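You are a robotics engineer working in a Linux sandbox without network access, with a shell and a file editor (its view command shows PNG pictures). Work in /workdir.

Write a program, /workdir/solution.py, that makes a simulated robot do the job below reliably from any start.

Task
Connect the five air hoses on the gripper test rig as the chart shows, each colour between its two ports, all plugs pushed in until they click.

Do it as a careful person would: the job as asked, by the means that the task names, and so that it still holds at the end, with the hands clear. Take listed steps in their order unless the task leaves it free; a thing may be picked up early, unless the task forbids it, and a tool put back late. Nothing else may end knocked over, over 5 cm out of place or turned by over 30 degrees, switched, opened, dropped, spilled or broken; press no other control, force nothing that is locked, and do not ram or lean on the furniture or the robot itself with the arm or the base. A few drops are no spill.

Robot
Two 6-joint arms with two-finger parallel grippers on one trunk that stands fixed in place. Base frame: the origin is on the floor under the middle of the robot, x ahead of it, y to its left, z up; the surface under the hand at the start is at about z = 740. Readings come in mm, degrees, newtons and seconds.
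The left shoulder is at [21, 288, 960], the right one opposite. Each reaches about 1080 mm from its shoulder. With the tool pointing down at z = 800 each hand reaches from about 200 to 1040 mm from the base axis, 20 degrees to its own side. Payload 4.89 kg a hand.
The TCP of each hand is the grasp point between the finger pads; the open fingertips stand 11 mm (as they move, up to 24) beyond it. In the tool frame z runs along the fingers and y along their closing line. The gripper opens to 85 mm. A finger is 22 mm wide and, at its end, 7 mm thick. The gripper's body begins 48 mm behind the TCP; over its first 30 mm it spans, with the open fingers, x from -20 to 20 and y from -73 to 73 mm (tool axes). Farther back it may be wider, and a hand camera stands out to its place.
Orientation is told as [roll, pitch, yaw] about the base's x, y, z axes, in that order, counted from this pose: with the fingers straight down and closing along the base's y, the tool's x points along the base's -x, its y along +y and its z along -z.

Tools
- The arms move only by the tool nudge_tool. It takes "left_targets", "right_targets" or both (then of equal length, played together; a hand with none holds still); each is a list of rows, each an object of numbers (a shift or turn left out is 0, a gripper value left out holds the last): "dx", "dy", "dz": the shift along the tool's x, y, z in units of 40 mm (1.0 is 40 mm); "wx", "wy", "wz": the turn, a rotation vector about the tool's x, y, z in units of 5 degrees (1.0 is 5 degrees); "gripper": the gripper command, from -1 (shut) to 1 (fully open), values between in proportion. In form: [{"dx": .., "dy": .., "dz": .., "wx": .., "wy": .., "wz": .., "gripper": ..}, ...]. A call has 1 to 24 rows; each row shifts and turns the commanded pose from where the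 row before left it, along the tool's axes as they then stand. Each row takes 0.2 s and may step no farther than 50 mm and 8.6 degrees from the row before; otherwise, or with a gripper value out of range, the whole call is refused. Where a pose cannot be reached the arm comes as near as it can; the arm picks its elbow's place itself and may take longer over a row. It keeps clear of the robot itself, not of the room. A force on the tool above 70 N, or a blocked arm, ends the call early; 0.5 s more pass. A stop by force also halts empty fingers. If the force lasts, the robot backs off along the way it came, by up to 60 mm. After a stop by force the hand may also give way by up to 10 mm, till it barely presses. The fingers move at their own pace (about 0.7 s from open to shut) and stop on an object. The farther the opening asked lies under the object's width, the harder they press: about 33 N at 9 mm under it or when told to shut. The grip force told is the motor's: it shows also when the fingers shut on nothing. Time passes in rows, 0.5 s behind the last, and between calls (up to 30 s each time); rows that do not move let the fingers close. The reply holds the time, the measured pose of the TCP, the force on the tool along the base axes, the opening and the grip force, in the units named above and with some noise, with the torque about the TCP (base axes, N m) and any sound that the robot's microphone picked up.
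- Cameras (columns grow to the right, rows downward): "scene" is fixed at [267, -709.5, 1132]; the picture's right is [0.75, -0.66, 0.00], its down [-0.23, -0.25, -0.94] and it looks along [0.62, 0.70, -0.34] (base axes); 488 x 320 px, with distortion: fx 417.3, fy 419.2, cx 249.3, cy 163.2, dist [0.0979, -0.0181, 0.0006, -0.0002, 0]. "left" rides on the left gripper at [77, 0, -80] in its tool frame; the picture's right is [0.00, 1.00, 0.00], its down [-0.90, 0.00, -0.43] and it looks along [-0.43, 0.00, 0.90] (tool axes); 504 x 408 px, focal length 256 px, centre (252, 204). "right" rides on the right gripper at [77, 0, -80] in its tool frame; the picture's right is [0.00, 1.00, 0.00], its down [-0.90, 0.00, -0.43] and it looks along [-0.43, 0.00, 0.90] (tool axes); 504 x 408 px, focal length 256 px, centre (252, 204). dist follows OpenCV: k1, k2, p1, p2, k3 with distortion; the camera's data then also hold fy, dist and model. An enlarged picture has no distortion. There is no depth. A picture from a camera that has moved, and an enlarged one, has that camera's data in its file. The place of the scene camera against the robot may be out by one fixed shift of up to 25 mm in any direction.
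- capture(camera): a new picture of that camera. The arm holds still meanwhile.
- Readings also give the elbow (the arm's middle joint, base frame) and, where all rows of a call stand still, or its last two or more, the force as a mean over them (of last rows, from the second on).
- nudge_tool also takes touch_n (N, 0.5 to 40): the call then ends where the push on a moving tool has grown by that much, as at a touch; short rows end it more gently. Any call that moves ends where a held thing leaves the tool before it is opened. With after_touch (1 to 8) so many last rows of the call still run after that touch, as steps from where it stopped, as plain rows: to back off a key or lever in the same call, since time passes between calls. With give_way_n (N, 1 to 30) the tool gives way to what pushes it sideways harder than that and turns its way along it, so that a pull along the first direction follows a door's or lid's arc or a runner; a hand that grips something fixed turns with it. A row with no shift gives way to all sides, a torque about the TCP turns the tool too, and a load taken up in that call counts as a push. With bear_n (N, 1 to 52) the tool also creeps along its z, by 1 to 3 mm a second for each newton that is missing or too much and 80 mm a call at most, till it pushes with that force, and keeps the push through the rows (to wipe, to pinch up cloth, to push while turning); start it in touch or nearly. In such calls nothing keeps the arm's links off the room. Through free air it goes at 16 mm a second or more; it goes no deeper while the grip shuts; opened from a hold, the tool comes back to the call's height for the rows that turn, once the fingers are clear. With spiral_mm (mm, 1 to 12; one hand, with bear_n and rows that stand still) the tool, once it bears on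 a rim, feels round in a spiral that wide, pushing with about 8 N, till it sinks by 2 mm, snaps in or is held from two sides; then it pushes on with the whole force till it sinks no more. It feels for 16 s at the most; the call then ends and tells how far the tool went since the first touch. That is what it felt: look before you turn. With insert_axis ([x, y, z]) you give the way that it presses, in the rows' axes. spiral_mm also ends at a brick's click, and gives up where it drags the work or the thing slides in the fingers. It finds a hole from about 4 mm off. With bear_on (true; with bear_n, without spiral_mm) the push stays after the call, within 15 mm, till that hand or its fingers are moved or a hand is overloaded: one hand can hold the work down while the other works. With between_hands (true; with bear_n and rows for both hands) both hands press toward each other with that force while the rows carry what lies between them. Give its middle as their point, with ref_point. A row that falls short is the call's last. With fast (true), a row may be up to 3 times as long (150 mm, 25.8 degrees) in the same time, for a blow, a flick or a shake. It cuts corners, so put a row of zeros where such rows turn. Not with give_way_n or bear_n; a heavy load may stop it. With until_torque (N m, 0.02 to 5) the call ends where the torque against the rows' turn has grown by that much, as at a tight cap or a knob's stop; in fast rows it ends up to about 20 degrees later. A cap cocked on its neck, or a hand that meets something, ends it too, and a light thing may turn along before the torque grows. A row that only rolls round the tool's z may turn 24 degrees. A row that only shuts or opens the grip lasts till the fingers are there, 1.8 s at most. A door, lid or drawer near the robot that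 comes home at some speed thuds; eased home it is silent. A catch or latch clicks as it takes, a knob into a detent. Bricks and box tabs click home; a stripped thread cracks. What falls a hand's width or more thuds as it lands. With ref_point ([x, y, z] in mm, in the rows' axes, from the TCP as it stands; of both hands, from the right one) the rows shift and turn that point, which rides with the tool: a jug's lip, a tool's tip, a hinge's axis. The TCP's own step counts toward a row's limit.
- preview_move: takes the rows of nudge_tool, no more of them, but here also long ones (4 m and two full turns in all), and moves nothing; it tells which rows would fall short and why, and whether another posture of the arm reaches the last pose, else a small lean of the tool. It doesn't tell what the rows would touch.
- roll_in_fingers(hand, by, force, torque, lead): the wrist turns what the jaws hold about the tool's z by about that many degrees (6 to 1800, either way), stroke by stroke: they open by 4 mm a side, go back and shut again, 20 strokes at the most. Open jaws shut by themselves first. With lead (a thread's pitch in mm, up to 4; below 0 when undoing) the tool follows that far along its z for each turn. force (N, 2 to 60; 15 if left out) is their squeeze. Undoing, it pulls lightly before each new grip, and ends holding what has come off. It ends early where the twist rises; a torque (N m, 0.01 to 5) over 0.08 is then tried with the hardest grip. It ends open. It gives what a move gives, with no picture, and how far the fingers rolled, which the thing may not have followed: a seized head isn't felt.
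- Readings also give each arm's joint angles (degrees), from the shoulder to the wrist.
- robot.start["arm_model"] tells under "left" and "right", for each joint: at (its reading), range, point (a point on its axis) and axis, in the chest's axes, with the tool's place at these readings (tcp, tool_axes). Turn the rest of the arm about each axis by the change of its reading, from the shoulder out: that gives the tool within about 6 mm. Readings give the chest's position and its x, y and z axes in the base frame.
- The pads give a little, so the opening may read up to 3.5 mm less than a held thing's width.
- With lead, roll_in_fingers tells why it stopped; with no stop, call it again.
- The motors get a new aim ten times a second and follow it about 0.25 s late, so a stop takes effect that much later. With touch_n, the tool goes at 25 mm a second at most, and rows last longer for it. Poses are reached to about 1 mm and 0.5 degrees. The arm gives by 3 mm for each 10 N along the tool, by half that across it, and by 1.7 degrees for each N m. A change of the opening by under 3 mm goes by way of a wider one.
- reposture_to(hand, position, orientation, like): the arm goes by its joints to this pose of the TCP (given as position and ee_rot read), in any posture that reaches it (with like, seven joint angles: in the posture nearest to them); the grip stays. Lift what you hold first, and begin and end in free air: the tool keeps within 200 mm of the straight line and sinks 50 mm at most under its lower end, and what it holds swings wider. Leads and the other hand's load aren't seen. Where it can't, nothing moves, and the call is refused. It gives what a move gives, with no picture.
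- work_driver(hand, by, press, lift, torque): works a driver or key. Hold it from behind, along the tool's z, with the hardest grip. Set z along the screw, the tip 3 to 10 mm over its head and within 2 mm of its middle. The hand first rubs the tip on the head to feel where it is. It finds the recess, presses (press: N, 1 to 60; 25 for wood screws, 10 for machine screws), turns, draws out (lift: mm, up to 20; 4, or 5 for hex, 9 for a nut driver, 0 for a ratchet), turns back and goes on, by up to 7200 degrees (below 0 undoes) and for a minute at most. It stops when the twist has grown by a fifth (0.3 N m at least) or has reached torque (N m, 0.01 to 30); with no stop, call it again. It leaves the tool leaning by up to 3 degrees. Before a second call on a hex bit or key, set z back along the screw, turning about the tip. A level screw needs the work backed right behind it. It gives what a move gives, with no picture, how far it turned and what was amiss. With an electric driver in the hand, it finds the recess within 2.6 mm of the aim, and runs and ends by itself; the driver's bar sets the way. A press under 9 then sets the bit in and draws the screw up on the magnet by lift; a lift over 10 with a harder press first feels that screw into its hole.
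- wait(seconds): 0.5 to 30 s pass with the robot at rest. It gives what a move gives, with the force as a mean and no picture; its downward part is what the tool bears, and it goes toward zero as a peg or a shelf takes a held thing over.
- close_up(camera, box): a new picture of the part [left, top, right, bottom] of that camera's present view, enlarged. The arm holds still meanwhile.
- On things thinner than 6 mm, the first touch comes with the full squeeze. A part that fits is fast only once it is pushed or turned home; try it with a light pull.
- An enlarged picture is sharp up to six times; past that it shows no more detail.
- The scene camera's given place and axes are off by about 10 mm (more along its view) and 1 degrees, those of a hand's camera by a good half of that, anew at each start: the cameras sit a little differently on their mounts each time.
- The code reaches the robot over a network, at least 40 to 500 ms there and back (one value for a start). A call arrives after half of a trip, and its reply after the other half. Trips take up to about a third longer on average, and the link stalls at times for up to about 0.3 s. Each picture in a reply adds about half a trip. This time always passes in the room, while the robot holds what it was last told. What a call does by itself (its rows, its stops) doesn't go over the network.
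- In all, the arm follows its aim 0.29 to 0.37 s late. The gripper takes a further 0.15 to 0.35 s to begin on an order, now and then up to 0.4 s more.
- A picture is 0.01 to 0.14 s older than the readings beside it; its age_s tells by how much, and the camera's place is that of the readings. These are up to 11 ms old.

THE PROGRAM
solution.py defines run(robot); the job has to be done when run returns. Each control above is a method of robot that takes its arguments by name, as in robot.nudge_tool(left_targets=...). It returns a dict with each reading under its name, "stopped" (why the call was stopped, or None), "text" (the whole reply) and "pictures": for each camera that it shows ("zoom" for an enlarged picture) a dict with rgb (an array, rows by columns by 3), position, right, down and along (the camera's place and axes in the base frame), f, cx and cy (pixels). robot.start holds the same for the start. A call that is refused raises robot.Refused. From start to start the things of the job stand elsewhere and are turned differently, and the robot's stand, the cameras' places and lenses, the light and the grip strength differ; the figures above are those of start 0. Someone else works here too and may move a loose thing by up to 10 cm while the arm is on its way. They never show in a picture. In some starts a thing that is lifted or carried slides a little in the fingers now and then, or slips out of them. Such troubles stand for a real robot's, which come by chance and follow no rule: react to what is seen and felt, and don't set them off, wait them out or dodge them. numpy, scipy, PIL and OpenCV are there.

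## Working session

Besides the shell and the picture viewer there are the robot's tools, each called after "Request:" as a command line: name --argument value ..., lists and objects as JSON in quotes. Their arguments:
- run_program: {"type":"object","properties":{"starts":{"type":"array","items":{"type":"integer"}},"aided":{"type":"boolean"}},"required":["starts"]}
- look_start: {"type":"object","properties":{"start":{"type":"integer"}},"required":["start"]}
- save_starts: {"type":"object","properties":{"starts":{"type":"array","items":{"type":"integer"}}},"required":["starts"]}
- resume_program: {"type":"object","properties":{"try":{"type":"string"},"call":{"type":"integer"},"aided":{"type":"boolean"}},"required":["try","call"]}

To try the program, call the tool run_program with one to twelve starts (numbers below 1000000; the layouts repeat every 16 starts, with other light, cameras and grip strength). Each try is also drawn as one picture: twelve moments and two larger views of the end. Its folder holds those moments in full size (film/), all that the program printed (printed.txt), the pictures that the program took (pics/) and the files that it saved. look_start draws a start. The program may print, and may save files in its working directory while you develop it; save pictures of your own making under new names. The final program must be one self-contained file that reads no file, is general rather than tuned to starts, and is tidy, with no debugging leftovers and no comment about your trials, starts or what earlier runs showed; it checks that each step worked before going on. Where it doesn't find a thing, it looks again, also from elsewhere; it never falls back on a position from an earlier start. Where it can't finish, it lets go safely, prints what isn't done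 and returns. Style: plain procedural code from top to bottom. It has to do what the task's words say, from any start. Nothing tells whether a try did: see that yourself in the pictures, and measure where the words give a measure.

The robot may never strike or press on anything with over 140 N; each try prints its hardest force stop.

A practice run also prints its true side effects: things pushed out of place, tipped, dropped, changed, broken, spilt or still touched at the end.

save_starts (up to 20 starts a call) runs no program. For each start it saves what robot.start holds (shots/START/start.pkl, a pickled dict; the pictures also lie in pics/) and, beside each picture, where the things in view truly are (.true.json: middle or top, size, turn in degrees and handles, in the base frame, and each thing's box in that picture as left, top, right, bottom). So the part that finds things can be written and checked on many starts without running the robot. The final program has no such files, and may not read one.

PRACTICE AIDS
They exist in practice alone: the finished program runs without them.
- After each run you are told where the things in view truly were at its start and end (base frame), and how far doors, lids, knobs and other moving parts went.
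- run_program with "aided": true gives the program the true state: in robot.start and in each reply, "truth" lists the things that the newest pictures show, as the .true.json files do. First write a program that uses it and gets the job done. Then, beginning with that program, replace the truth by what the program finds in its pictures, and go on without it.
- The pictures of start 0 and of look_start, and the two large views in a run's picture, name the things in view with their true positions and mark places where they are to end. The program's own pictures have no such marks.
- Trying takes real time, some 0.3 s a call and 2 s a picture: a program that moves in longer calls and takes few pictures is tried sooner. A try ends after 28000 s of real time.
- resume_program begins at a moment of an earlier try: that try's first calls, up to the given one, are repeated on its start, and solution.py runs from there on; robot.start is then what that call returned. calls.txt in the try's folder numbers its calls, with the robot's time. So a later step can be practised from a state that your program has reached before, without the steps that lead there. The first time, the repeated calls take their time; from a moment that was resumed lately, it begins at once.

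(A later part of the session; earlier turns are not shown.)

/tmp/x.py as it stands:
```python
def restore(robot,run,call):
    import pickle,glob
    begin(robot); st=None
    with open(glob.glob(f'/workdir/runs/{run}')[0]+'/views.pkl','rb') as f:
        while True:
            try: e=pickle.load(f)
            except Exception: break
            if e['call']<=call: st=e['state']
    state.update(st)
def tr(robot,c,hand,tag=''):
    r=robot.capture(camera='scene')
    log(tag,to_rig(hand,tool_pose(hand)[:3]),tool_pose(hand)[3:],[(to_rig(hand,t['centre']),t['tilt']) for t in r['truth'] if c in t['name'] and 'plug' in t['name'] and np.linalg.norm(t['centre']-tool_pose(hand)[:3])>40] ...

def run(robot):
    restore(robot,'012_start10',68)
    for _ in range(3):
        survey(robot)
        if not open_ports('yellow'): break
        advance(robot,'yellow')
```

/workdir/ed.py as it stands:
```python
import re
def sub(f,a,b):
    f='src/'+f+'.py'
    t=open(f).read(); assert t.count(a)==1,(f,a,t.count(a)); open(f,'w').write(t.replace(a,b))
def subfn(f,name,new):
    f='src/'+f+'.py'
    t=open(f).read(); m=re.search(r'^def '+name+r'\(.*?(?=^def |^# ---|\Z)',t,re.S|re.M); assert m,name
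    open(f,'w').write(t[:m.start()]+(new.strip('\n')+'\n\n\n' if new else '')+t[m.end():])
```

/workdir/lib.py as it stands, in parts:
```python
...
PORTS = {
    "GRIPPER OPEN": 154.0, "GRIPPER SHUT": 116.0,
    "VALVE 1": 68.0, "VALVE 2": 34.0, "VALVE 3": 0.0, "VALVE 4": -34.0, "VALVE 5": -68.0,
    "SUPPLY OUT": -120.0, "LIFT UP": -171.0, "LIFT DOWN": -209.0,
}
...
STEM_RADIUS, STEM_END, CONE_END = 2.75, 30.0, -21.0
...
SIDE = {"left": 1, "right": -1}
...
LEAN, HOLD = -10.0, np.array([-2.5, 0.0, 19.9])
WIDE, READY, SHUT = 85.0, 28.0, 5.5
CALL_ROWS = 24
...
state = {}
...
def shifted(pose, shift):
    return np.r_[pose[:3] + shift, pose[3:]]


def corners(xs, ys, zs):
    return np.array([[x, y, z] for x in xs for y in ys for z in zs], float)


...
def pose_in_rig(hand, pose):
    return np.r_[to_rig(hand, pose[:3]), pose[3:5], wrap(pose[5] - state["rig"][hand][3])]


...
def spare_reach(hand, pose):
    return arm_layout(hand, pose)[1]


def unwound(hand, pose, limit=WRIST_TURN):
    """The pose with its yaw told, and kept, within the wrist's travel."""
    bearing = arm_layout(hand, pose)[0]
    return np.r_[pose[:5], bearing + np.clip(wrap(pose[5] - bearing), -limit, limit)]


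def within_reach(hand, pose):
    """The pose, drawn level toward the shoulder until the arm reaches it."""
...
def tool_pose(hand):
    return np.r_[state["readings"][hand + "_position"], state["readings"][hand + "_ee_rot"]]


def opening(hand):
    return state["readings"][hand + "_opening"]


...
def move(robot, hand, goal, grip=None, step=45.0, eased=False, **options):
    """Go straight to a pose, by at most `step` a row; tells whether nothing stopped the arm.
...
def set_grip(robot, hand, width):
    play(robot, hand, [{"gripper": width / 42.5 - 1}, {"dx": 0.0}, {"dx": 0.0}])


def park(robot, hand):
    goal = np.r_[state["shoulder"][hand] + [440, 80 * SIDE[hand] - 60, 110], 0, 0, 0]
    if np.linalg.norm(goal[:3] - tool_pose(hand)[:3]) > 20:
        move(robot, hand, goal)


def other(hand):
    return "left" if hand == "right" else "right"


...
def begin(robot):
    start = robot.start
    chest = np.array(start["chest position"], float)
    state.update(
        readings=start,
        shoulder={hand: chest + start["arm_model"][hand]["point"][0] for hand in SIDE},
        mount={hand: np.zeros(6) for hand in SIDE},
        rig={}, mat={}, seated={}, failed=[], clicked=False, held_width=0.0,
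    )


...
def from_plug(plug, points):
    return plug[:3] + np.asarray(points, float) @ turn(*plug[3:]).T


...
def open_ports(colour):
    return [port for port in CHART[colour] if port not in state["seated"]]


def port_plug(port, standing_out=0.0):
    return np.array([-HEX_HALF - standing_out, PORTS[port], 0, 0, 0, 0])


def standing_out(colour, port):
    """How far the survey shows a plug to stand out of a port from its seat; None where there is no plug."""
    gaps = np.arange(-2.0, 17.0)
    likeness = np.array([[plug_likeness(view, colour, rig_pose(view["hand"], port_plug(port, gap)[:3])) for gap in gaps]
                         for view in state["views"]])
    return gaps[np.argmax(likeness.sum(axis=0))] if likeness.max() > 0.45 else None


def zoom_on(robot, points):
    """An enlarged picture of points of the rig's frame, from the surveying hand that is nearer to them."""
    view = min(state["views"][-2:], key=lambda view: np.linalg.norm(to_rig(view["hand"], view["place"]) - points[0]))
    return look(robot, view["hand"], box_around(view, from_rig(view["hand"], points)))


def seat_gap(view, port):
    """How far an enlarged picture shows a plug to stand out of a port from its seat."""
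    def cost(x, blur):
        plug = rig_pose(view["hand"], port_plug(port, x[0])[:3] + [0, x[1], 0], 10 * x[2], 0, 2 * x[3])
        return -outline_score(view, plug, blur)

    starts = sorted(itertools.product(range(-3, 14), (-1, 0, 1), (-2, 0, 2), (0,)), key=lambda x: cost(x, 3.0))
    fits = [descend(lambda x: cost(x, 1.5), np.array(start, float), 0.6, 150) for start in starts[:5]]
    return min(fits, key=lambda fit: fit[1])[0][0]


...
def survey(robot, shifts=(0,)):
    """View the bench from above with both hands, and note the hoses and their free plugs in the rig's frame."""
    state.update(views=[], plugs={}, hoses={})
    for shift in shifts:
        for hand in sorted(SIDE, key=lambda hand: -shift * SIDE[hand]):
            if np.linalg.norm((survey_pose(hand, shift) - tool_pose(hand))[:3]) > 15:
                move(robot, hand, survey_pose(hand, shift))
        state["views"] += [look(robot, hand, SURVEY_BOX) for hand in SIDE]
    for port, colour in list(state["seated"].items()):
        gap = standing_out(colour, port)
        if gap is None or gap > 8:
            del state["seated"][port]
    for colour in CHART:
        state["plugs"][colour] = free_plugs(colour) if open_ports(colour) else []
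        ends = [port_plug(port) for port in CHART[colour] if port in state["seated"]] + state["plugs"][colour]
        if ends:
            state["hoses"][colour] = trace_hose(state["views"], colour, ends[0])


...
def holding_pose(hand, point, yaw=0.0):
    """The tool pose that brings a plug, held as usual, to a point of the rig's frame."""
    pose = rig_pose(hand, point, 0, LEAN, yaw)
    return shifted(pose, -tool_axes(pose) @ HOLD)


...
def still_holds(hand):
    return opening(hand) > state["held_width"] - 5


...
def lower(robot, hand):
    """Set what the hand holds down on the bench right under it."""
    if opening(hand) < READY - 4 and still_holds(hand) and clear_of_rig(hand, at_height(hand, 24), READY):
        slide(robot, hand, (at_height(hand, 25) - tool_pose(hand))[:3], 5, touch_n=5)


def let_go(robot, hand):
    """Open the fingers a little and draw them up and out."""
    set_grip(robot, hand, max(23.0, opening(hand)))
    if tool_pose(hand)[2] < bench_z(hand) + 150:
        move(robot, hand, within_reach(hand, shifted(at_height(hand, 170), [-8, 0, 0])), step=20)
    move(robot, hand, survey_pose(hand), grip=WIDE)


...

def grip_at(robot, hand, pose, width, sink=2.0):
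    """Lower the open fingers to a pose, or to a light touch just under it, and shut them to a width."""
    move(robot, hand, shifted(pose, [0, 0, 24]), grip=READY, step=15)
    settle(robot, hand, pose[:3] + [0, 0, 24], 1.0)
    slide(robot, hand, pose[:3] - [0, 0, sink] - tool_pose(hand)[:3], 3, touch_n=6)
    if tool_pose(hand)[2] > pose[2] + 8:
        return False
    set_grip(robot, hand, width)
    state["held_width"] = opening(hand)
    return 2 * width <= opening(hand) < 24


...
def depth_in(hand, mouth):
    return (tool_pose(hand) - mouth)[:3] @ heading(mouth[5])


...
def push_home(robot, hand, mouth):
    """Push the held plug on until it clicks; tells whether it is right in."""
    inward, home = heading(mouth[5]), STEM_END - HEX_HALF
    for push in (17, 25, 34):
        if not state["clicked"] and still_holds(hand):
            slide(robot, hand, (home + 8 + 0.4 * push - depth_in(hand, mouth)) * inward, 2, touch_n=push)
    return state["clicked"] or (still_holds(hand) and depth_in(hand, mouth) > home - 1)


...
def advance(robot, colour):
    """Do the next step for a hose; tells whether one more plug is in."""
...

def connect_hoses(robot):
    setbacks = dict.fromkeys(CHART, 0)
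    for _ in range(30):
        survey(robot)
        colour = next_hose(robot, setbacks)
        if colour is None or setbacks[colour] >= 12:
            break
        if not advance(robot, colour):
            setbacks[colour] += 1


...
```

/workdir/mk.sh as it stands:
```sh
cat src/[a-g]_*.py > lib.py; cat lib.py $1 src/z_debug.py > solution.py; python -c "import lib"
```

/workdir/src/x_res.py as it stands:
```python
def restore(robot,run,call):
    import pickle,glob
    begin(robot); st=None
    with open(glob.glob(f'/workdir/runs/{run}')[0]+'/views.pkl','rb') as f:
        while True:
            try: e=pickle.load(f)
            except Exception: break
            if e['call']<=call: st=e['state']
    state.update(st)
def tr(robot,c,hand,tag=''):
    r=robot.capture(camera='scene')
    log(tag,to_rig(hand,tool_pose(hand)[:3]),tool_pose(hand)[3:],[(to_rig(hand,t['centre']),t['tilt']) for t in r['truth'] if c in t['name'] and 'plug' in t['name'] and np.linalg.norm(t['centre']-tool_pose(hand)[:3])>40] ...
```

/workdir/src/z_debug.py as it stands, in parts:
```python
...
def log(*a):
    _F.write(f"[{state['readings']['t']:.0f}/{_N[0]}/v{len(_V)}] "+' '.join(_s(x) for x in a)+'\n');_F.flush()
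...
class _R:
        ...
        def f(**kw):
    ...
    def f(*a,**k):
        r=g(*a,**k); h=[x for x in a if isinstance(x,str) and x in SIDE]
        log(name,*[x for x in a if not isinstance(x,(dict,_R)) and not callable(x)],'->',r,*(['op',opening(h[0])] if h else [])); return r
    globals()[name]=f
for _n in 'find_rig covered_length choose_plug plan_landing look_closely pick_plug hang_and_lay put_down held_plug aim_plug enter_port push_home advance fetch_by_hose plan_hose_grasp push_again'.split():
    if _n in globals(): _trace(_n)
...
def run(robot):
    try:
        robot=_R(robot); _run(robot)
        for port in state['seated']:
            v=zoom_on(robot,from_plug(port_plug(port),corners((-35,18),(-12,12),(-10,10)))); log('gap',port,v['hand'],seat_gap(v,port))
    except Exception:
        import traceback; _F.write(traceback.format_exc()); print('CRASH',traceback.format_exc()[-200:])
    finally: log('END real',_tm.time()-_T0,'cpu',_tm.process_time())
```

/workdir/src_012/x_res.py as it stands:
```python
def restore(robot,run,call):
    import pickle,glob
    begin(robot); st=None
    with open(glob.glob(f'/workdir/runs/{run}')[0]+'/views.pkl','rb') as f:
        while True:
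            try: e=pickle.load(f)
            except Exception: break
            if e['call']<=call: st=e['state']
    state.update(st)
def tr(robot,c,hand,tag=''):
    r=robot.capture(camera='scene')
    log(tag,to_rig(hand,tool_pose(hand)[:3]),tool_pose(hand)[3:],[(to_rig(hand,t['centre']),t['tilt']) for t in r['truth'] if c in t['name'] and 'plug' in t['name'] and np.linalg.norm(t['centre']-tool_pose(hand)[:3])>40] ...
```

```bash
cd /workdir && python - <<'E'
from ed import *
sub('e_plan','''def seat_gap(view, port):
    """How far an enlarged picture shows a plug to stand out of a port from its seat."""
''','''def seat_gap(robot, port):
    """How far an enlarged picture shows a plug to stand out of a port from its seat."""
''')
sub('e_plan','''    starts = sorted(itertools.product(range(-3, 14)''','''    view = zoom_on(robot, from_plug(port_plug(port), corners((-35, 18), (-12, 12), (-10, 10))))
    starts = sorted(itertools.product(range(-3, 14)''')
sub('f_act','def grip_at(robot, hand, pose, width, sink=2.0):','def grip_at(robot, hand, pose, width, ready=READY, sink=2.0):')
sub('f_act','move(robot, hand, shifted(pose, [0, 0, 24]), grip=READY, step=15)','move(robot, hand, shifted(pose, [0, 0, 24]), grip=ready, step=15)')
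sub('f_act','set_grip(robot, hand, max(23.0, opening(hand)))','set_grip(robot, hand, max(LOOSE, opening(hand)))')
sub('f_act','opening(hand) < READY - 4 and','opening(hand) < LOOSE and')
sub('a_head','WIDE, READY, SHUT = 85.0, 28.0, 5.5','WIDE, READY, LOOSE, SHUT = 85.0, 28.0, 23.0, 5.5')
subfn('f_act','push_again','''
def push_again(robot, colour, port):
    """Take hold of a plug that sticks in its port and push it home."""
    hand = max(SIDE, key=lambda hand: spare_reach(hand, holding_pose(hand, port_plug(port)[:3])))
    pose = holding_pose(hand, port_plug(port, seat_gap(robot, port))[:3])
    mouth = holding_pose(hand, [-STEM_END, PORTS[port], 0])
    state["pushed again"].append(port)
    state["clicked"] = False
    park(robot, other(hand))
    move(robot, hand, within_reach(hand, shifted(pose, [-10, 0, 90])), grip=LOOSE)
    if grip_at(robot, hand, pose, SHUT, LOOSE, 0.0) and push_home(robot, hand, mouth):
        state["seated"][port] = colour
    let_go(robot, hand)
    return port in state["seated"]
''')
sub('f_act','state["pushed again"]','state["repushed"]')
sub('c_see','failed=[],','failed=[], repushed=[],')
sub('g_run','''        gap = standing_out(colour, port)
        if gap is not None:
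            return push_again(robot, colour, port, gap)
''','''        if standing_out(colour, port) is not None and state["repushed"].count(port) < 3:
            return push_again(robot, colour, port)
''')
sub('g_run','def connect_hoses(robot):','''def check_seats(robot):
    """Look closely at every plug that is in; one that stands out counts as open again."""
    for port in list(state["seated"]):
        if seat_gap(robot, port) > (4.0 if port in state["repushed"] else 2.0):
            del state["seated"][port]


def connect_hoses(robot):''')
sub('g_run','''        survey(robot)
        colour =''','''        survey(robot)
        if len(state["seated"]) == len(PORTS):
            check_seats(robot)
        colour =''')
sub('z_debug','''        for port in state['seated']:
            v=zoom_on(robot,from_plug(port_plug(port),corners((-35,18),(-12,12),(-10,10)))); log('gap',port,v['hand'],seat_gap(v,port))
''','')
sub('z_debug','plan_landing look_closely','seat_gap look_closely')
E
cat > src/x_f.py <<'E'

def run(robot):
    restore(robot,'014_start10',68); state['repushed']=[]
    for _ in range(3):
        survey(robot); check_seats(robot)
        if not open_ports('yellow'): break
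        advance(robot,'yellow')
E
cat src/x_res.py src/x_f.py > /tmp/x.py; sh mk.sh /tmp/x.py; tail -1 runs/014_start10/calls.txt;  tail -1 runs/012_start10/calls.txt
```

```text
119 239.9 s close_up
445 1046.1 s close_up
```

```bash
cd /workdir && cat > src/x_f.py <<'E'

def run(robot):
    restore(robot,'012_start10',445); state['repushed']=[]
    connect_hoses(robot)
E
cat src/x_res.py src/x_f.py > /tmp/x.py; sh mk.sh /tmp/x.py
```

```text
(no output)
```

Request:
resume_program --try "012_start10" --call 445 --aided true

```text
start 10: the program ran to its end; ended at 1389 s after 185 calls; force stops 0; side effects: none; picture: runs/016_start10/film.png
truly, at the start (base frame, mm): blue air hose middle [899.0, 61.0, 743.0]; blue hose plug middle [741.0, 56.0, 748.0], turned 133.0 degrees; blue hose plug middle [1058.0, 65.0, 748.0], turned 110.0 degrees; red air hose middle [813.0, -451.0, 743.0]; red hose plug middle [655.0, -455.0, 748.0], turned 112.0 degrees; red hose plug middle [972.0, -448.0, 748.0], turned 116.0 degrees; black air hose middle [830.0, -387.0, 743.0]; black hose plug middle [672.0, -400.0, 748.0], turned 137.0 degrees; black hose plug middle [987.0, -369.0, 748.0], turned 139.0 degrees; green air hose middle [860.0, 118.0, 743.0]; green hose plug middle [702.0, 112.0, 748.0], turned 117.0 degrees; green hose plug middle [1019.0, 124.0, 748.0], turned 109.0 degrees; yellow air hose middle [790.0, -179.0, 743.0]; yellow hose plug middle [807.0, -22.0, 748.0], turned 8.0 degrees; yellow hose plug middle [773.0, -337.0, 748.0], turned 35.0 degrees; vial case middle [732.0, -535.0, 749.0], turned -4.0 degrees
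truly, at the end (base frame, mm): blue air hose middle [743.0, -30.0, 765.0]; blue hose plug middle [827.0, -67.0, 785.0], turned 65.0 degrees; blue hose plug middle [827.0, 19.0, 785.0], turned 92.0 degrees; red air hose middle [745.0, -65.0, 762.0]; red hose plug middle [827.0, -19.0, 785.0], turned 84.0 degrees; red hose plug middle [827.0, -101.0, 785.0], turned -90.0 degrees; black air hose middle [747.0, -195.0, 765.0]; black hose plug middle [827.0, -135.0, 785.0], turned 89.0 degrees; black hose plug middle [827.0, -255.0, 785.0], turned -94.0 degrees; green air hose middle [749.0, -241.0, 764.0]; green hose plug middle [827.0, -169.0, 785.0], turned 88.0 degrees; green hose plug middle [827.0, -306.0, 785.0], turned -105.0 degrees; yellow air hose middle [750.0, -277.0, 766.0]; yellow hose plug middle [827.0, -203.0, 785.0], turned -91.0 degrees; yellow hose plug middle [827.0, -344.0, 785.0], turned -90.0 degrees; vial case middle [732.0, -535.0, 749.0], turned -4.0 degrees
```

```bash
cd /workdir && cut -c1-130 runs/016_start10/out.txt | head -42; grep -c snap runs/016_start10/out.txt; tail -12 runs/016_start10/out.txt | cut -c1-60 | tr '\n' ' '
```

```text
[1046/3/v3] seat_gap LIFT DOWN -> 2.49
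[1046/4/v4] seat_gap VALVE 5 -> 4.43
[1046/5/v5] seat_gap LIFT UP -> 3.37
[1046/6/v6] seat_gap VALVE 4 -> 4.31
[1046/7/v7] seat_gap GRIPPER SHUT -> 2.82
[1046/8/v8] seat_gap VALVE 2 -> 2.84
[1046/9/v9] seat_gap VALVE 3 -> 3.22
[1046/10/v10] seat_gap SUPPLY OUT -> 4.02
[1046/11/v11] seat_gap VALVE 1 -> 4.33
[1046/12/v12] seat_gap GRIPPER OPEN -> 4.33
[1046/14/v14] covered_length yellow -> 6
[1046/16/v16] covered_length green -> 2
[1046/17/v17] covered_length red -> 2
[1046/19/v19] covered_length black -> 0
[1046/20/v20] seat_gap VALVE 3 -> 3.22
[1072/25/v20] . {'touch_n': 6} [-23.2 0.6 19.5] [0.1 0.7 0.4] 
[1076/27/v20] . {'touch_n': 17} [-19. 0. 19.4] [4.7 0.8 0.9] stop
[1078/28/v20] . {'touch_n': 25} [-15.4 -0.1 19.5] [-1.2 -1. 0. ] stop
[1080/29/v20] . {'touch_n': 34} [-14.9 0. 19.8] [-2.8 -0.6 2.1] stop
[1083/29/v20] push_home right [ 801.7 -135. 804.2 0. -10. -0. ] -> True op 14.90
[1089/32/v20] push_again black VALVE 3 -> True
[1089/32/v20] advance black -> True
[1092/36/v23] seat_gap SUPPLY OUT -> 3.59
[1103/40/v23] . {'touch_n': 6} [ -22.4 -119.9 19.3] [ 0.7 -0.1 0.1] 
[1108/42/v23] . {'touch_n': 17} [ -17.8 -120.1 19.3] [-2.6 -1.3 1.8] stop
[1110/43/v23] . {'touch_n': 25} [ -15.2 -120. 19.2] [-1.8 -0.7 -0.5] stop
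[1113/44/v23] . {'touch_n': 34} [ -14.8 -120. 19.5] [-3.5 -0.7 2.2] stop
[1115/44/v23] push_home right [ 801.7 -255. 804.2 0. -10. -0. ] -> True op 17.60
[1121/47/v23] push_again black SUPPLY OUT -> True
[1121/47/v23] advance black -> True
[1124/50/v25] covered_length yellow -> 272.00
[1124/50/v25] covered_length green -> 272.00
[1124/50/v25] covered_length red -> 272.00
[1124/50/v25] covered_length blue -> 272.00
[1124/51/v26] seat_gap VALVE 5 -> 4.28
[1134/55/v26] . {'touch_n': 6} [-25.1 -67.3 19.6] [0.2 0.4 0.7] 
[1138/57/v26] . {'touch_n': 17} [-20.4 -67.7 19.8] [-0.4 -1. 0.7] stop
[1140/58/v26] . {'touch_n': 25} [-15.5 -67.8 20.2] [-2.6 -2.1 1.8] stop
[1143/59/v26] . {'touch_n': 34} [-15.4 -67.8 20.3] [-6.5 -1.6 3. ] stop
[1145/59/v26] push_home right [ 801.7 -203. 804.2 0. -10. -0. ] -> True op 17.30
[1151/62/v26] push_again yellow VALVE 5 -> True
[1151/62/v26] advance yellow -> True
0
[1375/172/v47] advance blue -> True [1378/176/v50] seat_gap VALVE 3 -> 0.34 [1378/177/v51] seat_gap SUPPLY OUT -> -0.29 [1378/178/v52] seat_gap VALVE 5 -> 0.20 [1378/179/v53] seat_gap LIFT DOWN -> -0.41 [1378/180/v54] seat_gap VALVE 4 -> 0.05 [1378/181/v55] seat_gap LIFT UP -> -0.30 [1378/182/v56] seat_gap VALVE 2 -> 0.57 [1378/183/v57] seat_gap GRIPPER SHUT -> 0.20 [1378/184/v58] seat_gap VALVE 1 -> 0.73 [1378/185/v59] seat_gap GRIPPER OPEN -> 0.85 [1378/185/v59] END real 1896.36 cpu 36.72 
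```

View /workdir/runs/016_start10/film.png

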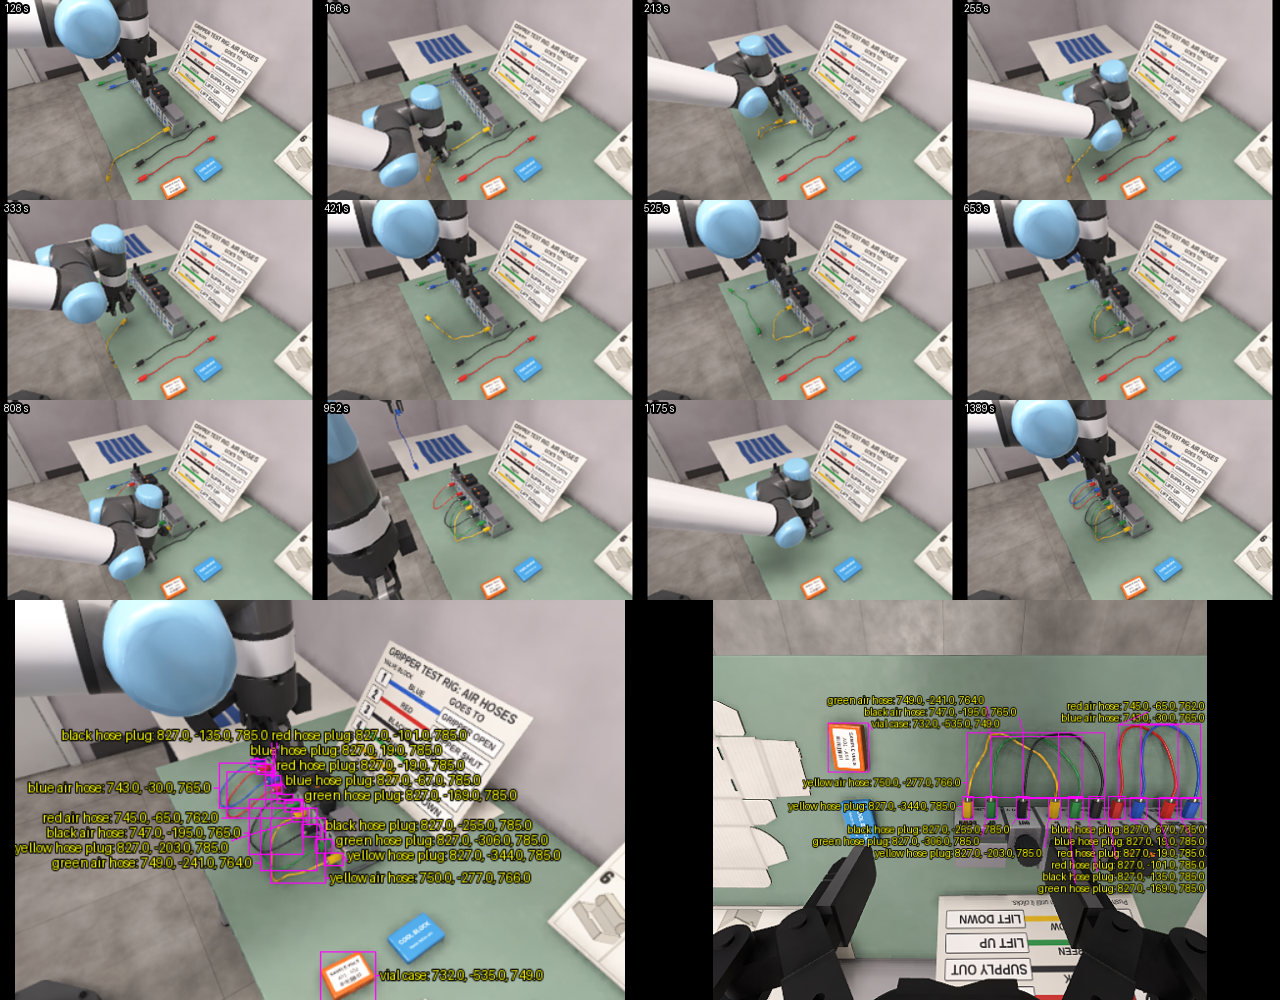

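```bash
cd /workdir && python - <<'E'
from ed import *
sub('f_act','if not state["clicked"] and still_holds(hand):','if not state["clicked"] and still_holds(hand) and depth_in(hand, mouth) < home + 3:')
E
cat > src/x_inj.py <<'E'

import random
_rng=random.Random(); _left=[4]; _carry=carry
def carry(robot,hand,*poses,step=28):
    for pose in poses:
        if _left[0]>0 and _rng.random()<0.08:
            _left[0]-=1; share=0.2+0.8*_rng.random()
            start=unwound(hand,tool_pose(hand),180); goal=unwound(hand,within_reach(hand,pose))
            move(robot,hand,start+share*(goal-start),step=step,eased=True)
            set_grip(robot,hand,24); set_grip(robot,hand,0 if state['held_width']<8 else SHUT)
            log('INJECT',[f.function for f in _ins.stack()[1:3]],pose_in_rig(hand,tool_pose(hand)))
            return False
        if not _carry(robot,hand,pose,step=step): return False
    return True
E
sh mk.sh src/x_inj.py
```

```text
(no output)
```

Request:
run_program --starts '[100,101,102,103,104,105,106,107,108,109]' --aided true

```text
start 100: the program ran to its end; ended at 977 s after 427 calls; force stops 0; side effects: none; picture: runs/017_start100/film.png
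truly, at the start (base frame, mm): blue air hose middle [807.0, 134.0, 743.0]; blue hose plug middle [649.0, 122.0, 748.0], turned 136.0 degrees; blue hose plug middle [965.0, 145.0, 748.0], turned 113.0 degrees; red air hose middle [851.0, -423.0, 743.0]; red hose plug middle [693.0, -408.0, 748.0], turned 106.0 degrees; red hose plug middle [1009.0, -438.0, 748.0], turned 110.0 degrees; black air hose middle [809.0, -337.0, 743.0]; black hose plug middle [652.0, -320.0, 748.0], turned 109.0 degrees; black hose plug middle [967.0, -354.0, 748.0], turned 101.0 degrees; green air hose middle [837.0, 186.0, 743.0]; green hose plug middle [679.0, 174.0, 748.0], turned 120.0 degrees; green hose plug middle [995.0, 199.0, 748.0], turned 112.0 degrees; yellow air hose middle [734.0, -77.0, 743.0]; yellow hose plug middle [775.0, 76.0, 748.0], turned -1.0 degrees; yellow hose plug middle [693.0, -230.0, 748.0], turned 26.0 degrees; vial case middle [732.0, -486.0, 749.0], turned -4.0 degrees
truly, at the end (base frame, mm): blue air hose middle [744.0, 20.0, 765.0]; blue hose plug middle [827.0, -17.0, 785.0], turned -100.0 degrees; blue hose plug middle [828.0, 69.0, 785.0], turned -73.0 degrees; red air hose middle [745.0, -13.0, 763.0]; red hose plug middle [827.0, 31.0, 785.0], turned 90.0 degrees; red hose plug middle [827.0, -51.0, 785.0], turned -149.0 degrees; black air hose middle [744.0, -148.0, 775.0]; black hose plug middle [827.0, -205.0, 785.0], turned 90.0 degrees; black hose plug middle [827.0, -85.0, 785.0], turned 90.0 degrees; green air hose middle [749.0, -194.0, 766.0]; green hose plug middle [827.0, -256.0, 785.0], turned -114.0 degrees; green hose plug middle [827.0, -119.0, 785.0], turned 102.0 degrees; yellow air hose middle [750.0, -229.0, 763.0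]; yellow hose plug middle [827.0, -153.0, 785.0], turned -83.0 degrees; yellow hose plug middle [827.0, -294.0, 785.0], turned 93.0 degrees; vial case middle [732.0, -486.0, 749.0], turned -4.0 degrees
truly, parts that move: white mailer left front ear turns from 90 (shut) to 0 (open) degrees: -0 at the start, -0 to -0 on the way, -0 at the end; white mailer left inner wall turns from 90 (shut) to 0 (open) degrees: 0 at the start, 0 to 0 on the way, 0 at the end

start 101: the program ran to its end; ended at 864 s after 421 calls; force stops 0; side effects: none; picture: runs/017_start101/film.png
truly, at the start (base frame, mm): blue air hose middle [826.0, 179.0, 744.0]; blue hose plug middle [669.0, 155.0, 748.0], turned 120.0 degrees; blue hose plug middle [973.0, 229.0, 748.0], turned 29.0 degrees; red air hose middle [921.0, -387.0, 743.0]; red hose plug middle [769.0, -342.0, 748.0], turned 94.0 degrees; red hose plug middle [1073.0, -433.0, 748.0], turned 98.0 degrees; black air hose middle [835.0, -276.0, 743.0]; black hose plug middle [676.0, -277.0, 748.0], turned 129.0 degrees; black hose plug middle [993.0, -274.0, 748.0], turned 99.0 degrees; green air hose middle [917.0, 200.0, 743.0]; green hose plug middle [760.0, 217.0, 748.0], turned 130.0 degrees; green hose plug middle [1074.0, 185.0, 748.0], turned 153.0 degrees; yellow air hose middle [702.0, -118.0, 743.0]; yellow hose plug middle [655.0, 33.0, 748.0], turned -160.0 degrees; yellow hose plug middle [767.0, -260.0, 750.0], turned 55.0 degrees; vial case middle [732.0, -436.0, 749.0], turned -4.0 degrees
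truly, at the end (base frame, mm): blue air hose middle [745.0, 71.0, 763.0]; blue hose plug middle [827.0, 33.0, 785.0], turned 86.0 degrees; blue hose plug middle [827.0, 119.0, 785.0], turned 106.0 degrees; red air hose middle [745.0, 34.0, 763.0]; red hose plug middle [827.0, 81.0, 785.0], turned -95.0 degrees; red hose plug middle [827.0, -1.0, 785.0], turned 133.0 degrees; black air hose middle [746.0, -89.0, 770.0]; black hose plug middle [827.0, -155.0, 785.0], turned 89.0 degrees; black hose plug middle [827.0, -35.0, 785.0], turned 90.0 degrees; green air hose middle [748.0, -144.0, 768.0]; green hose plug middle [827.0, -69.0, 785.0], turned -91.0 degrees; green hose plug middle [827.0, -206.0, 785.0], turned -90.0 degrees; yellow air hose middle [751.0, -181.0, 763.0]; yellow hose plug middle [827.0, -244.0, 785.0], turned 83.0 degrees; yellow hose plug middle [827.0, -103.0, 785.0], turned 90.0 degrees; vial case middle [731.0, -436.0, 749.0], turned -4.0 degrees
truly, parts that move: white mailer left front ear turns from 90 (shut) to 0 (open) degrees: -0 at the start, -0 to -0 on the way, -0 at the end

start 102: the program ran to its end; ended at 1083 s after 504 calls; force stops 0; side effects: red hose a on the floor; red hose b on the floor; picture: runs/017_start102/film.png
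truly, at the start (base frame, mm): blue air hose middle [858.0, 123.0, 743.0]; blue hose plug middle [701.0, 102.0, 748.0], turned 139.0 degrees; blue hose plug middle [1015.0, 142.0, 748.0], turned 116.0 degrees; red air hose middle [803.0, -434.0, 743.0]; red hose plug middle [645.0, -424.0, 748.0], turned 108.0 degrees; red hose plug middle [962.0, -443.0, 748.0], turned 112.0 degrees; black air hose middle [831.0, -360.0, 743.0]; black hose plug middle [674.0, -339.0, 748.0], turned 108.0 degrees; black hose plug middle [988.0, -380.0, 748.0], turned 100.0 degrees; green air hose middle [850.0, 188.0, 743.0]; green hose plug middle [691.0, 181.0, 748.0], turned 118.0 degrees; green hose plug middle [1008.0, 195.0, 748.0], turned 110.0 degrees; yellow air hose middle [740.0, -134.0, 743.0]; yellow hose plug middle [799.0, 13.0, 748.0], turned -8.0 degrees; yellow hose plug middle [680.0, -280.0, 748.0], turned 19.0 degrees; vial case middle [732.0, -486.0, 749.0], turned -4.0 degrees
truly, at the end (base frame, mm): blue air hose middle [746.0, 22.0, 763.0]; blue hose plug middle [827.0, -17.0, 785.0], turned -90.0 degrees; blue hose plug middle [827.0, 69.0, 785.0], turned -90.0 degrees; red air hose middle [372.0, -173.0, 8.0]; red hose plug middle [452.0, -308.0, 12.0], turned -151.0 degrees; black air hose middle [746.0, -149.0, 765.0]; black hose plug middle [826.0, -85.0, 785.0], turned -96.0 degrees; black hose plug middle [827.0, -205.0, 785.0], turned -76.0 degrees; green air hose middle [749.0, -194.0, 764.0]; green hose plug middle [827.0, -256.0, 785.0], turned 109.0 degrees; green hose plug middle [827.0, -119.0, 785.0], turned 81.0 degrees; yellow air hose middle [751.0, -229.0, 762.0]; yellow hose plug middle [827.0, -153.0, 785.0], turned -76.0 degrees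; yellow hose plug middle [827.0, -294.0, 785.0], turned -51.0 degrees; vial case middle [732.0, -486.0, 749.0], turned -4.0 degrees; cool block middle [872.0, -490.0, 748.0], turned 4.0 degrees
truly, parts that move: white mailer left front ear turns from 90 (shut) to 0 (open) degrees: -0 at the start, -0 to -0 on the way, -0 at the end; white mailer left inner wall turns from 90 (shut) to 0 (open) degrees: 0 at the start, 0 to 0 on the way, 0 at the end
Not done: the red hose is not in VALVE 2.
Not done: the red hose is not in GRIPPER SHUT.

start 103: the program ran to its end; ended at 833 s after 405 calls; force stops 0; side effects: none; picture: runs/017_start103/film.png
truly, at the start (base frame, mm): blue air hose middle [817.0, 197.0, 743.0]; blue hose plug middle [660.0, 185.0, 748.0], turned 106.0 degrees; blue hose plug middle [966.0, 244.0, 748.0], turned 157.0 degrees; red air hose middle [908.0, -349.0, 744.0]; red hose plug middle [752.0, -368.0, 748.0], turned 11.0 degrees; red hose plug middle [1066.0, -346.0, 748.0], turned 98.0 degrees; black air hose middle [828.0, -334.0, 744.0]; black hose plug middle [670.0, -336.0, 748.0], turned 75.0 degrees; black hose plug middle [985.0, -320.0, 748.0], turned 10.0 degrees; green air hose middle [895.0, 169.0, 743.0]; green hose plug middle [738.0, 145.0, 748.0], turned 146.0 degrees; green hose plug middle [1051.0, 194.0, 748.0], turned 130.0 degrees; yellow air hose middle [777.0, -58.0, 743.0]; yellow hose plug middle [801.0, 99.0, 748.0], turned 5.0 degrees; yellow hose plug middle [753.0, -215.0, 748.0], turned 32.0 degrees; vial case middle [732.0, -435.0, 749.0], turned -4.0 degrees
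truly, at the end (base frame, mm): blue air hose middle [745.0, 71.0, 763.0]; blue hose plug middle [827.0, 119.0, 785.0], turned 68.0 degrees; blue hose plug middle [827.0, 33.0, 785.0], turned 173.0 degrees; red air hose middle [744.0, 38.0, 767.0]; red hose plug middle [827.0, -1.0, 785.0], turned -91.0 degrees; red hose plug middle [827.0, 81.0, 785.0], turned -90.0 degrees; black air hose middle [746.0, -98.0, 766.0]; black hose plug middle [827.0, -35.0, 785.0], turned 64.0 degrees; black hose plug middle [827.0, -155.0, 785.0], turned 33.0 degrees; green air hose middle [748.0, -144.0, 766.0]; green hose plug middle [827.0, -206.0, 785.0], turned -180.0 degrees; green hose plug middle [827.0, -69.0, 785.0], turned -172.0 degrees; yellow air hose middle [750.0, -181.0, 764.0]; yellow hose plug middle [827.0, -103.0, 785.0], turned 158.0 degrees; yellow hose plug middle [827.0, -244.0, 785.0], turned -177.0 degrees; vial case middle [732.0, -435.0, 749.0], turned -4.0 degrees
truly, parts that move: white mailer left front ear turns from 90 (shut) to 0 (open) degrees: -0 at the start, -0 to -0 on the way, -0 at the end; white mailer left inner wall turns from 90 (shut) to 0 (open) degrees: 0 at the start, 0 to 0 on the way, 0 at the end; white mailer front wall turns from 90 (shut) to 0 (open) degrees: 0 at the start, 0 to 0 on the way, 0 at the end

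start 104: the program ran to its end; ended at 941 s after 428 calls; force stops 0; side effects: none; picture: runs/017_start104/film.png
truly, at the start (base frame, mm): blue air hose middle [854.0, 137.0, 743.0]; blue hose plug middle [696.0, 134.0, 748.0], turned 133.0 degrees; blue hose plug middle [1013.0, 139.0, 748.0], turned 109.0 degrees; red air hose middle [875.0, -459.0, 743.0]; red hose plug middle [721.0, -424.0, 748.0], turned 94.0 degrees; red hose plug middle [1029.0, -498.0, 748.0], turned 92.0 degrees; black air hose middle [818.0, -351.0, 743.0]; black hose plug middle [660.0, -330.0, 748.0], turned 108.0 degrees; black hose plug middle [975.0, -371.0, 748.0], turned 100.0 degrees; green air hose middle [817.0, 193.0, 743.0]; green hose plug middle [658.0, 201.0, 748.0], turned 113.0 degrees; green hose plug middle [975.0, 185.0, 748.0], turned 104.0 degrees; yellow air hose middle [762.0, -139.0, 743.0]; yellow hose plug middle [739.0, 17.0, 748.0], turned 22.0 degrees; yellow hose plug middle [784.0, -296.0, 748.0], turned 49.0 degrees; vial case middle [732.0, -485.0, 749.0], turned -4.0 degrees
truly, at the end (base frame, mm): blue air hose middle [745.0, 22.0, 763.0]; blue hose plug middle [827.0, 69.0, 785.0], turned 111.0 degrees; blue hose plug middle [827.0, -17.0, 785.0], turned -114.0 degrees; red air hose middle [745.0, -17.0, 764.0]; red hose plug middle [827.0, 31.0, 785.0], turned -75.0 degrees; red hose plug middle [827.0, -51.0, 785.0], turned 83.0 degrees; black air hose middle [746.0, -149.0, 767.0]; black hose plug middle [827.0, -85.0, 785.0], turned -93.0 degrees; black hose plug middle [827.0, -205.0, 785.0], turned -59.0 degrees; green air hose middle [748.0, -193.0, 766.0]; green hose plug middle [827.0, -119.0, 785.0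], turned -90.0 degrees; green hose plug middle [827.0, -256.0, 785.0], turned -90.0 degrees; yellow air hose middle [751.0, -229.0, 763.0]; yellow hose plug middle [827.0, -294.0, 785.0], turned 89.0 degrees; yellow hose plug middle [827.0, -153.0, 785.0], turned 90.0 degrees; vial case middle [732.0, -485.0, 749.0], turned -4.0 degrees
truly, parts that move: white mailer left front ear turns from 90 (shut) to 0 (open) degrees: -0 at the start, -0 to -0 on the way, -0 at the end; white mailer left inner wall turns from 90 (shut) to 0 (open) degrees: 0 at the start, 0 to 0 on the way, 0 at the end

start 105: the program ran to its end; ended at 893 s after 409 calls; force stops 0; side effects: none; picture: runs/017_start105/film.png
truly, at the start (base frame, mm): blue air hose middle [895.0, 124.0, 743.0]; blue hose plug middle [737.0, 135.0, 748.0], turned 128.0 degrees; blue hose plug middle [1053.0, 113.0, 748.0], turned 104.0 degrees; red air hose middle [834.0, -413.0, 743.0]; red hose plug middle [676.0, -406.0, 748.0], turned 109.0 degrees; red hose plug middle [993.0, -419.0, 748.0], turned 113.0 degrees; black air hose middle [852.0, -341.0, 743.0]; black hose plug middle [695.0, -363.0, 748.0], turned 123.0 degrees; black hose plug middle [1009.0, -319.0, 748.0], turned 115.0 degrees; green air hose middle [816.0, 169.0, 743.0]; green hose plug middle [660.0, 141.0, 748.0], turned 125.0 degrees; green hose plug middle [972.0, 197.0, 748.0], turned 117.0 degrees; yellow air hose middle [692.0, -125.0, 743.0]; yellow hose plug middle [658.0, 30.0, 748.0], turned 26.0 degrees; yellow hose plug middle [726.0, -279.0, 748.0], turned 53.0 degrees; vial case middle [732.0, -485.0, 749.0], turned -4.0 degrees
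truly, at the end (base frame, mm): blue air hose middle [745.0, 28.0, 765.0]; blue hose plug middle [827.0, 69.0, 785.0], turned 90.0 degrees; blue hose plug middle [827.0, -17.0, 785.0], turned 90.0 degrees; red air hose middle [745.0, -15.0, 762.0]; red hose plug middle [827.0, 31.0, 785.0], turned -55.0 degrees; red hose plug middle [827.0, -51.0, 785.0], turned -93.0 degrees; black air hose middle [745.0, -138.0, 772.0]; black hose plug middle [827.0, -205.0, 785.0], turned 89.0 degrees; black hose plug middle [827.0, -85.0, 785.0], turned 90.0 degrees; green air hose middle [749.0, -194.0, 765.0]; green hose plug middle [827.0, -256.0, 785.0], turned -130.0 degrees; green hose plug middle [827.0, -119.0, 785.0], turned -119.0 degrees; yellow air hose middle [751.0, -230.0, 763.0]; yellow hose plug middle [827.0, -294.0, 785.0], turned -174.0 degrees; yellow hose plug middle [827.0, -153.0, 785.0], turned -114.0 degrees; vial case middle [732.0, -486.0, 749.0], turned -4.0 degrees
truly, parts that move: white mailer left front ear turns from 90 (shut) to 0 (open) degrees: -0 at the start, -0 to -0 on the way, -0 at the end; white mailer left inner wall turns from 90 (shut) to 0 (open) degrees: 0 at the start, 0 to 0 on the way, 0 at the end

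start 106: the program ran to its end; ended at 916 s after 417 calls; force stops 0; side effects: none; picture: runs/017_start106/film.png
truly, at the start (base frame, mm): blue air hose middle [899.0, 60.0, 743.0]; blue hose plug middle [741.0, 56.0, 748.0], turned 133.0 degrees; blue hose plug middle [1058.0, 64.0, 748.0], turned 110.0 degrees; red air hose middle [813.0, -452.0, 743.0]; red hose plug middle [654.0, -455.0, 748.0], turned 112.0 degrees; red hose plug middle [971.0, -448.0, 748.0], turned 116.0 degrees; black air hose middle [830.0, -387.0, 743.0]; black hose plug middle [672.0, -400.0, 748.0], turned 137.0 degrees; black hose plug middle [987.0, -370.0, 748.0], turned 139.0 degrees; green air hose middle [860.0, 118.0, 743.0]; green hose plug middle [702.0, 112.0, 748.0], turned 117.0 degrees; green hose plug middle [1019.0, 123.0, 748.0], turned 109.0 degrees; yellow air hose middle [790.0, -180.0, 743.0]; yellow hose plug middle [807.0, -22.0, 748.0], turned 8.0 degrees; yellow hose plug middle [773.0, -337.0, 748.0], turned 35.0 degrees; vial case middle [732.0, -536.0, 749.0], turned -4.0 degrees
truly, at the end (base frame, mm): blue air hose middle [743.0, -30.0, 768.0]; blue hose plug middle [827.0, -67.0, 785.0], turned 160.0 degrees; blue hose plug middle [828.0, 19.0, 785.0], turned 91.0 degrees; red air hose middle [744.0, -66.0, 764.0]; red hose plug middle [827.0, -19.0, 785.0], turned -90.0 degrees; red hose plug middle [827.0, -101.0, 785.0], turned -90.0 degrees; black air hose middle [747.0, -195.0, 763.0]; black hose plug middle [827.0, -255.0, 785.0], turned 91.0 degrees; black hose plug middle [827.0, -135.0, 785.0], turned 123.0 degrees; green air hose middle [750.0, -245.0, 764.0]; green hose plug middle [827.0, -169.0, 785.0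], turned -67.0 degrees; green hose plug middle [827.0, -306.0, 785.0], turned 33.0 degrees; yellow air hose middle [751.0, -280.0, 763.0]; yellow hose plug middle [827.0, -203.0, 785.0], turned -90.0 degrees; yellow hose plug middle [827.0, -344.0, 785.0], turned 58.0 degrees; vial case middle [732.0, -536.0, 749.0], turned -4.0 degrees

start 107: the program ran to its end; ended at 942 s after 380 calls; force stops 0; side effects: none; picture: runs/017_start107/film.png
truly, at the start (base frame, mm): blue air hose middle [929.0, 146.0, 743.0]; blue hose plug middle [771.0, 127.0, 748.0], turned 138.0 degrees; blue hose plug middle [1086.0, 164.0, 748.0], turned 115.0 degrees; red air hose middle [924.0, -431.0, 743.0]; red hose plug middle [770.0, -393.0, 748.0], turned 97.0 degrees; red hose plug middle [1078.0, -469.0, 748.0], turned 101.0 degrees; black air hose middle [824.0, -356.0, 743.0]; black hose plug middle [666.0, -343.0, 748.0], turned 111.0 degrees; black hose plug middle [982.0, -369.0, 748.0], turned 103.0 degrees; green air hose middle [845.0, 116.0, 743.0]; green hose plug middle [687.0, 107.0, 748.0], turned 119.0 degrees; green hose plug middle [1004.0, 125.0, 748.0], turned 111.0 degrees; yellow air hose middle [791.0, -127.0, 743.0]; yellow hose plug middle [801.0, 31.0, 748.0], turned 10.0 degrees; yellow hose plug middle [781.0, -286.0, 748.0], turned 37.0 degrees; vial case middle [732.0, -486.0, 749.0], turned -4.0 degrees
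truly, at the end (base frame, mm): blue air hose middle [745.0, 21.0, 763.0]; blue hose plug middle [827.0, 69.0, 785.0], turned 138.0 degrees; blue hose plug middle [827.0, -17.0, 785.0], turned -36.0 degrees; red air hose middle [745.0, -16.0, 764.0]; red hose plug middle [827.0, 31.0, 785.0], turned 116.0 degrees; red hose plug middle [827.0, -51.0, 785.0], turned -26.0 degrees; black air hose middle [746.0, -148.0, 765.0]; black hose plug middle [827.0, -85.0, 785.0], turned 88.0 degrees; black hose plug middle [827.0, -205.0, 785.0], turned -13.0 degrees; green air hose middle [749.0, -194.0, 766.0]; green hose plug middle [827.0, -256.0, 785.0], turned -27.0 degrees; green hose plug middle [827.0, -119.0, 785.0], turned 29.0 degrees; yellow air hose middle [750.0, -229.0, 764.0]; yellow hose plug middle [827.0, -153.0, 785.0], turned -79.0 degrees; yellow hose plug middle [827.0, -294.0, 785.0], turned 91.0 degrees; vial case middle [732.0, -486.0, 749.0], turned -4.0 degrees
truly, parts that move: white mailer left front ear turns from 90 (shut) to 0 (open) degrees: -0 at the start, -0 to -0 on the way, -0 at the end

start 108: the program ran to its end; ended at 834 s after 394 calls; force stops 0; side effects: none; picture: runs/017_start108/film.png
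truly, at the start (base frame, mm): blue air hose middle [916.0, 184.0, 743.0]; blue hose plug middle [758.0, 199.0, 748.0], turned 127.0 degrees; blue hose plug middle [1074.0, 187.0, 748.0], turned 136.0 degrees; red air hose middle [806.0, -436.0, 743.0]; red hose plug middle [651.0, -407.0, 748.0], turned 101.0 degrees; red hose plug middle [962.0, -465.0, 748.0], turned 105.0 degrees; black air hose middle [874.0, -354.0, 743.0]; black hose plug middle [716.0, -345.0, 748.0], turned 112.0 degrees; black hose plug middle [1032.0, -362.0, 748.0], turned 104.0 degrees; green air hose middle [807.0, 155.0, 743.0]; green hose plug middle [649.0, 157.0, 748.0], turned 129.0 degrees; green hose plug middle [965.0, 154.0, 748.0], turned 117.0 degrees; yellow air hose middle [753.0, -64.0, 743.0]; yellow hose plug middle [778.0, 93.0, 748.0], turned 5.0 degrees; yellow hose plug middle [729.0, -220.0, 748.0], turned 32.0 degrees; vial case middle [732.0, -485.0, 749.0], turned -4.0 degrees
truly, at the end (base frame, mm): blue air hose middle [743.0, 15.0, 768.0]; blue hose plug middle [827.0, 69.0, 785.0], turned -90.0 degrees; blue hose plug middle [827.0, -17.0, 785.0], turned 103.0 degrees; red air hose middle [745.0, -16.0, 763.0]; red hose plug middle [827.0, 31.0, 785.0], turned -91.0 degrees; red hose plug middle [827.0, -51.0, 785.0], turned -82.0 degrees; black air hose middle [747.0, -147.0, 765.0]; black hose plug middle [827.0, -85.0, 785.0], turned 39.0 degrees; black hose plug middle [827.0, -205.0, 785.0], turned -137.0 degrees; green air hose middle [749.0, -194.0, 766.0]; green hose plug middle [827.0, -256.0, 785.0], turned 116.0 degrees; green hose plug middle [827.0, -119.0, 785.0], turned 91.0 degrees; yellow air hose middle [750.0, -229.0, 763.0];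 yellow hose plug middle [827.0, -153.0, 785.0], turned -31.0 degrees; yellow hose plug middle [827.0, -294.0, 785.0], turned -152.0 degrees; vial case middle [732.0, -485.0, 749.0], turned -4.0 degrees
truly, parts that move: white mailer left front ear turns from 90 (shut) to 0 (open) degrees: -0 at the start, -0 to -0 on the way, -0 at the end; white mailer left inner wall turns from 90 (shut) to 0 (open) degrees: 0 at the start, 0 to 0 on the way, 0 at the end

start 109: the program ran to its end; ended at 867 s after 411 calls; force stops 0; side effects: none; picture: runs/017_start109/film.png
truly, at the start (base frame, mm): blue air hose middle [931.0, 143.0, 743.0]; blue hose plug middle [780.0, 96.0, 748.0], turned -146.0 degrees; blue hose plug middle [1082.0, 191.0, 748.0], turned 172.0 degrees; red air hose middle [931.0, -384.0, 744.0]; red hose plug middle [773.0, -396.0, 748.0], turned 2.0 degrees; red hose plug middle [1089.0, -371.0, 748.0], turned -123.0 degrees; black air hose middle [815.0, -384.0, 743.0]; black hose plug middle [657.0, -383.0, 748.0], turned 93.0 degrees; black hose plug middle [972.0, -376.0, 748.0], turned 6.0 degrees; green air hose middle [852.0, 168.0, 743.0]; green hose plug middle [694.0, 161.0, 748.0], turned 125.0 degrees; green hose plug middle [1010.0, 177.0, 748.0], turned -178.0 degrees; yellow air hose middle [729.0, -125.0, 743.0]; yellow hose plug middle [771.0, 27.0, 748.0], turned -1.0 degrees; yellow hose plug middle [687.0, -278.0, 748.0], turned 25.0 degrees; vial case middle [732.0, -485.0, 749.0], turned -4.0 degrees
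truly, at the end (base frame, mm): blue air hose middle [745.0, 21.0, 763.0]; blue hose plug middle [827.0, 69.0, 785.0], turned -120.0 degrees; blue hose plug middle [827.0, -17.0, 785.0], turned 121.0 degrees; red air hose middle [744.0, -18.0, 764.0]; red hose plug middle [827.0, 31.0, 785.0], turned -91.0 degrees; red hose plug middle [827.0, -51.0, 785.0], turned -91.0 degrees; black air hose middle [746.0, -148.0, 768.0]; black hose plug middle [827.0, -85.0, 785.0], turned 162.0 degrees; black hose plug middle [827.0, -205.0, 785.0], turned 9.0 degrees; green air hose middle [748.0, -195.0, 768.0]; green hose plug middle [827.0, -256.0, 785.0], turned 16.0 degrees; green hose plug middle [827.0, -119.0, 785.0], turned 93.0 degrees; yellow air hose middle [747.0, -225.0, 767.0]; yellow hose plug middle [827.0, -153.0, 785.0], turned 77.0 degrees; yellow hose plug middle [827.0, -294.0, 785.0], turned 109.0 degrees; vial case middle [732.0, -485.0, 749.0], turned -4.0 degrees
truly, parts that move: white mailer left front ear turns from 90 (shut) to 0 (open) degrees: -0 at the start, -0 to -0 on the way, -0 at the end
```

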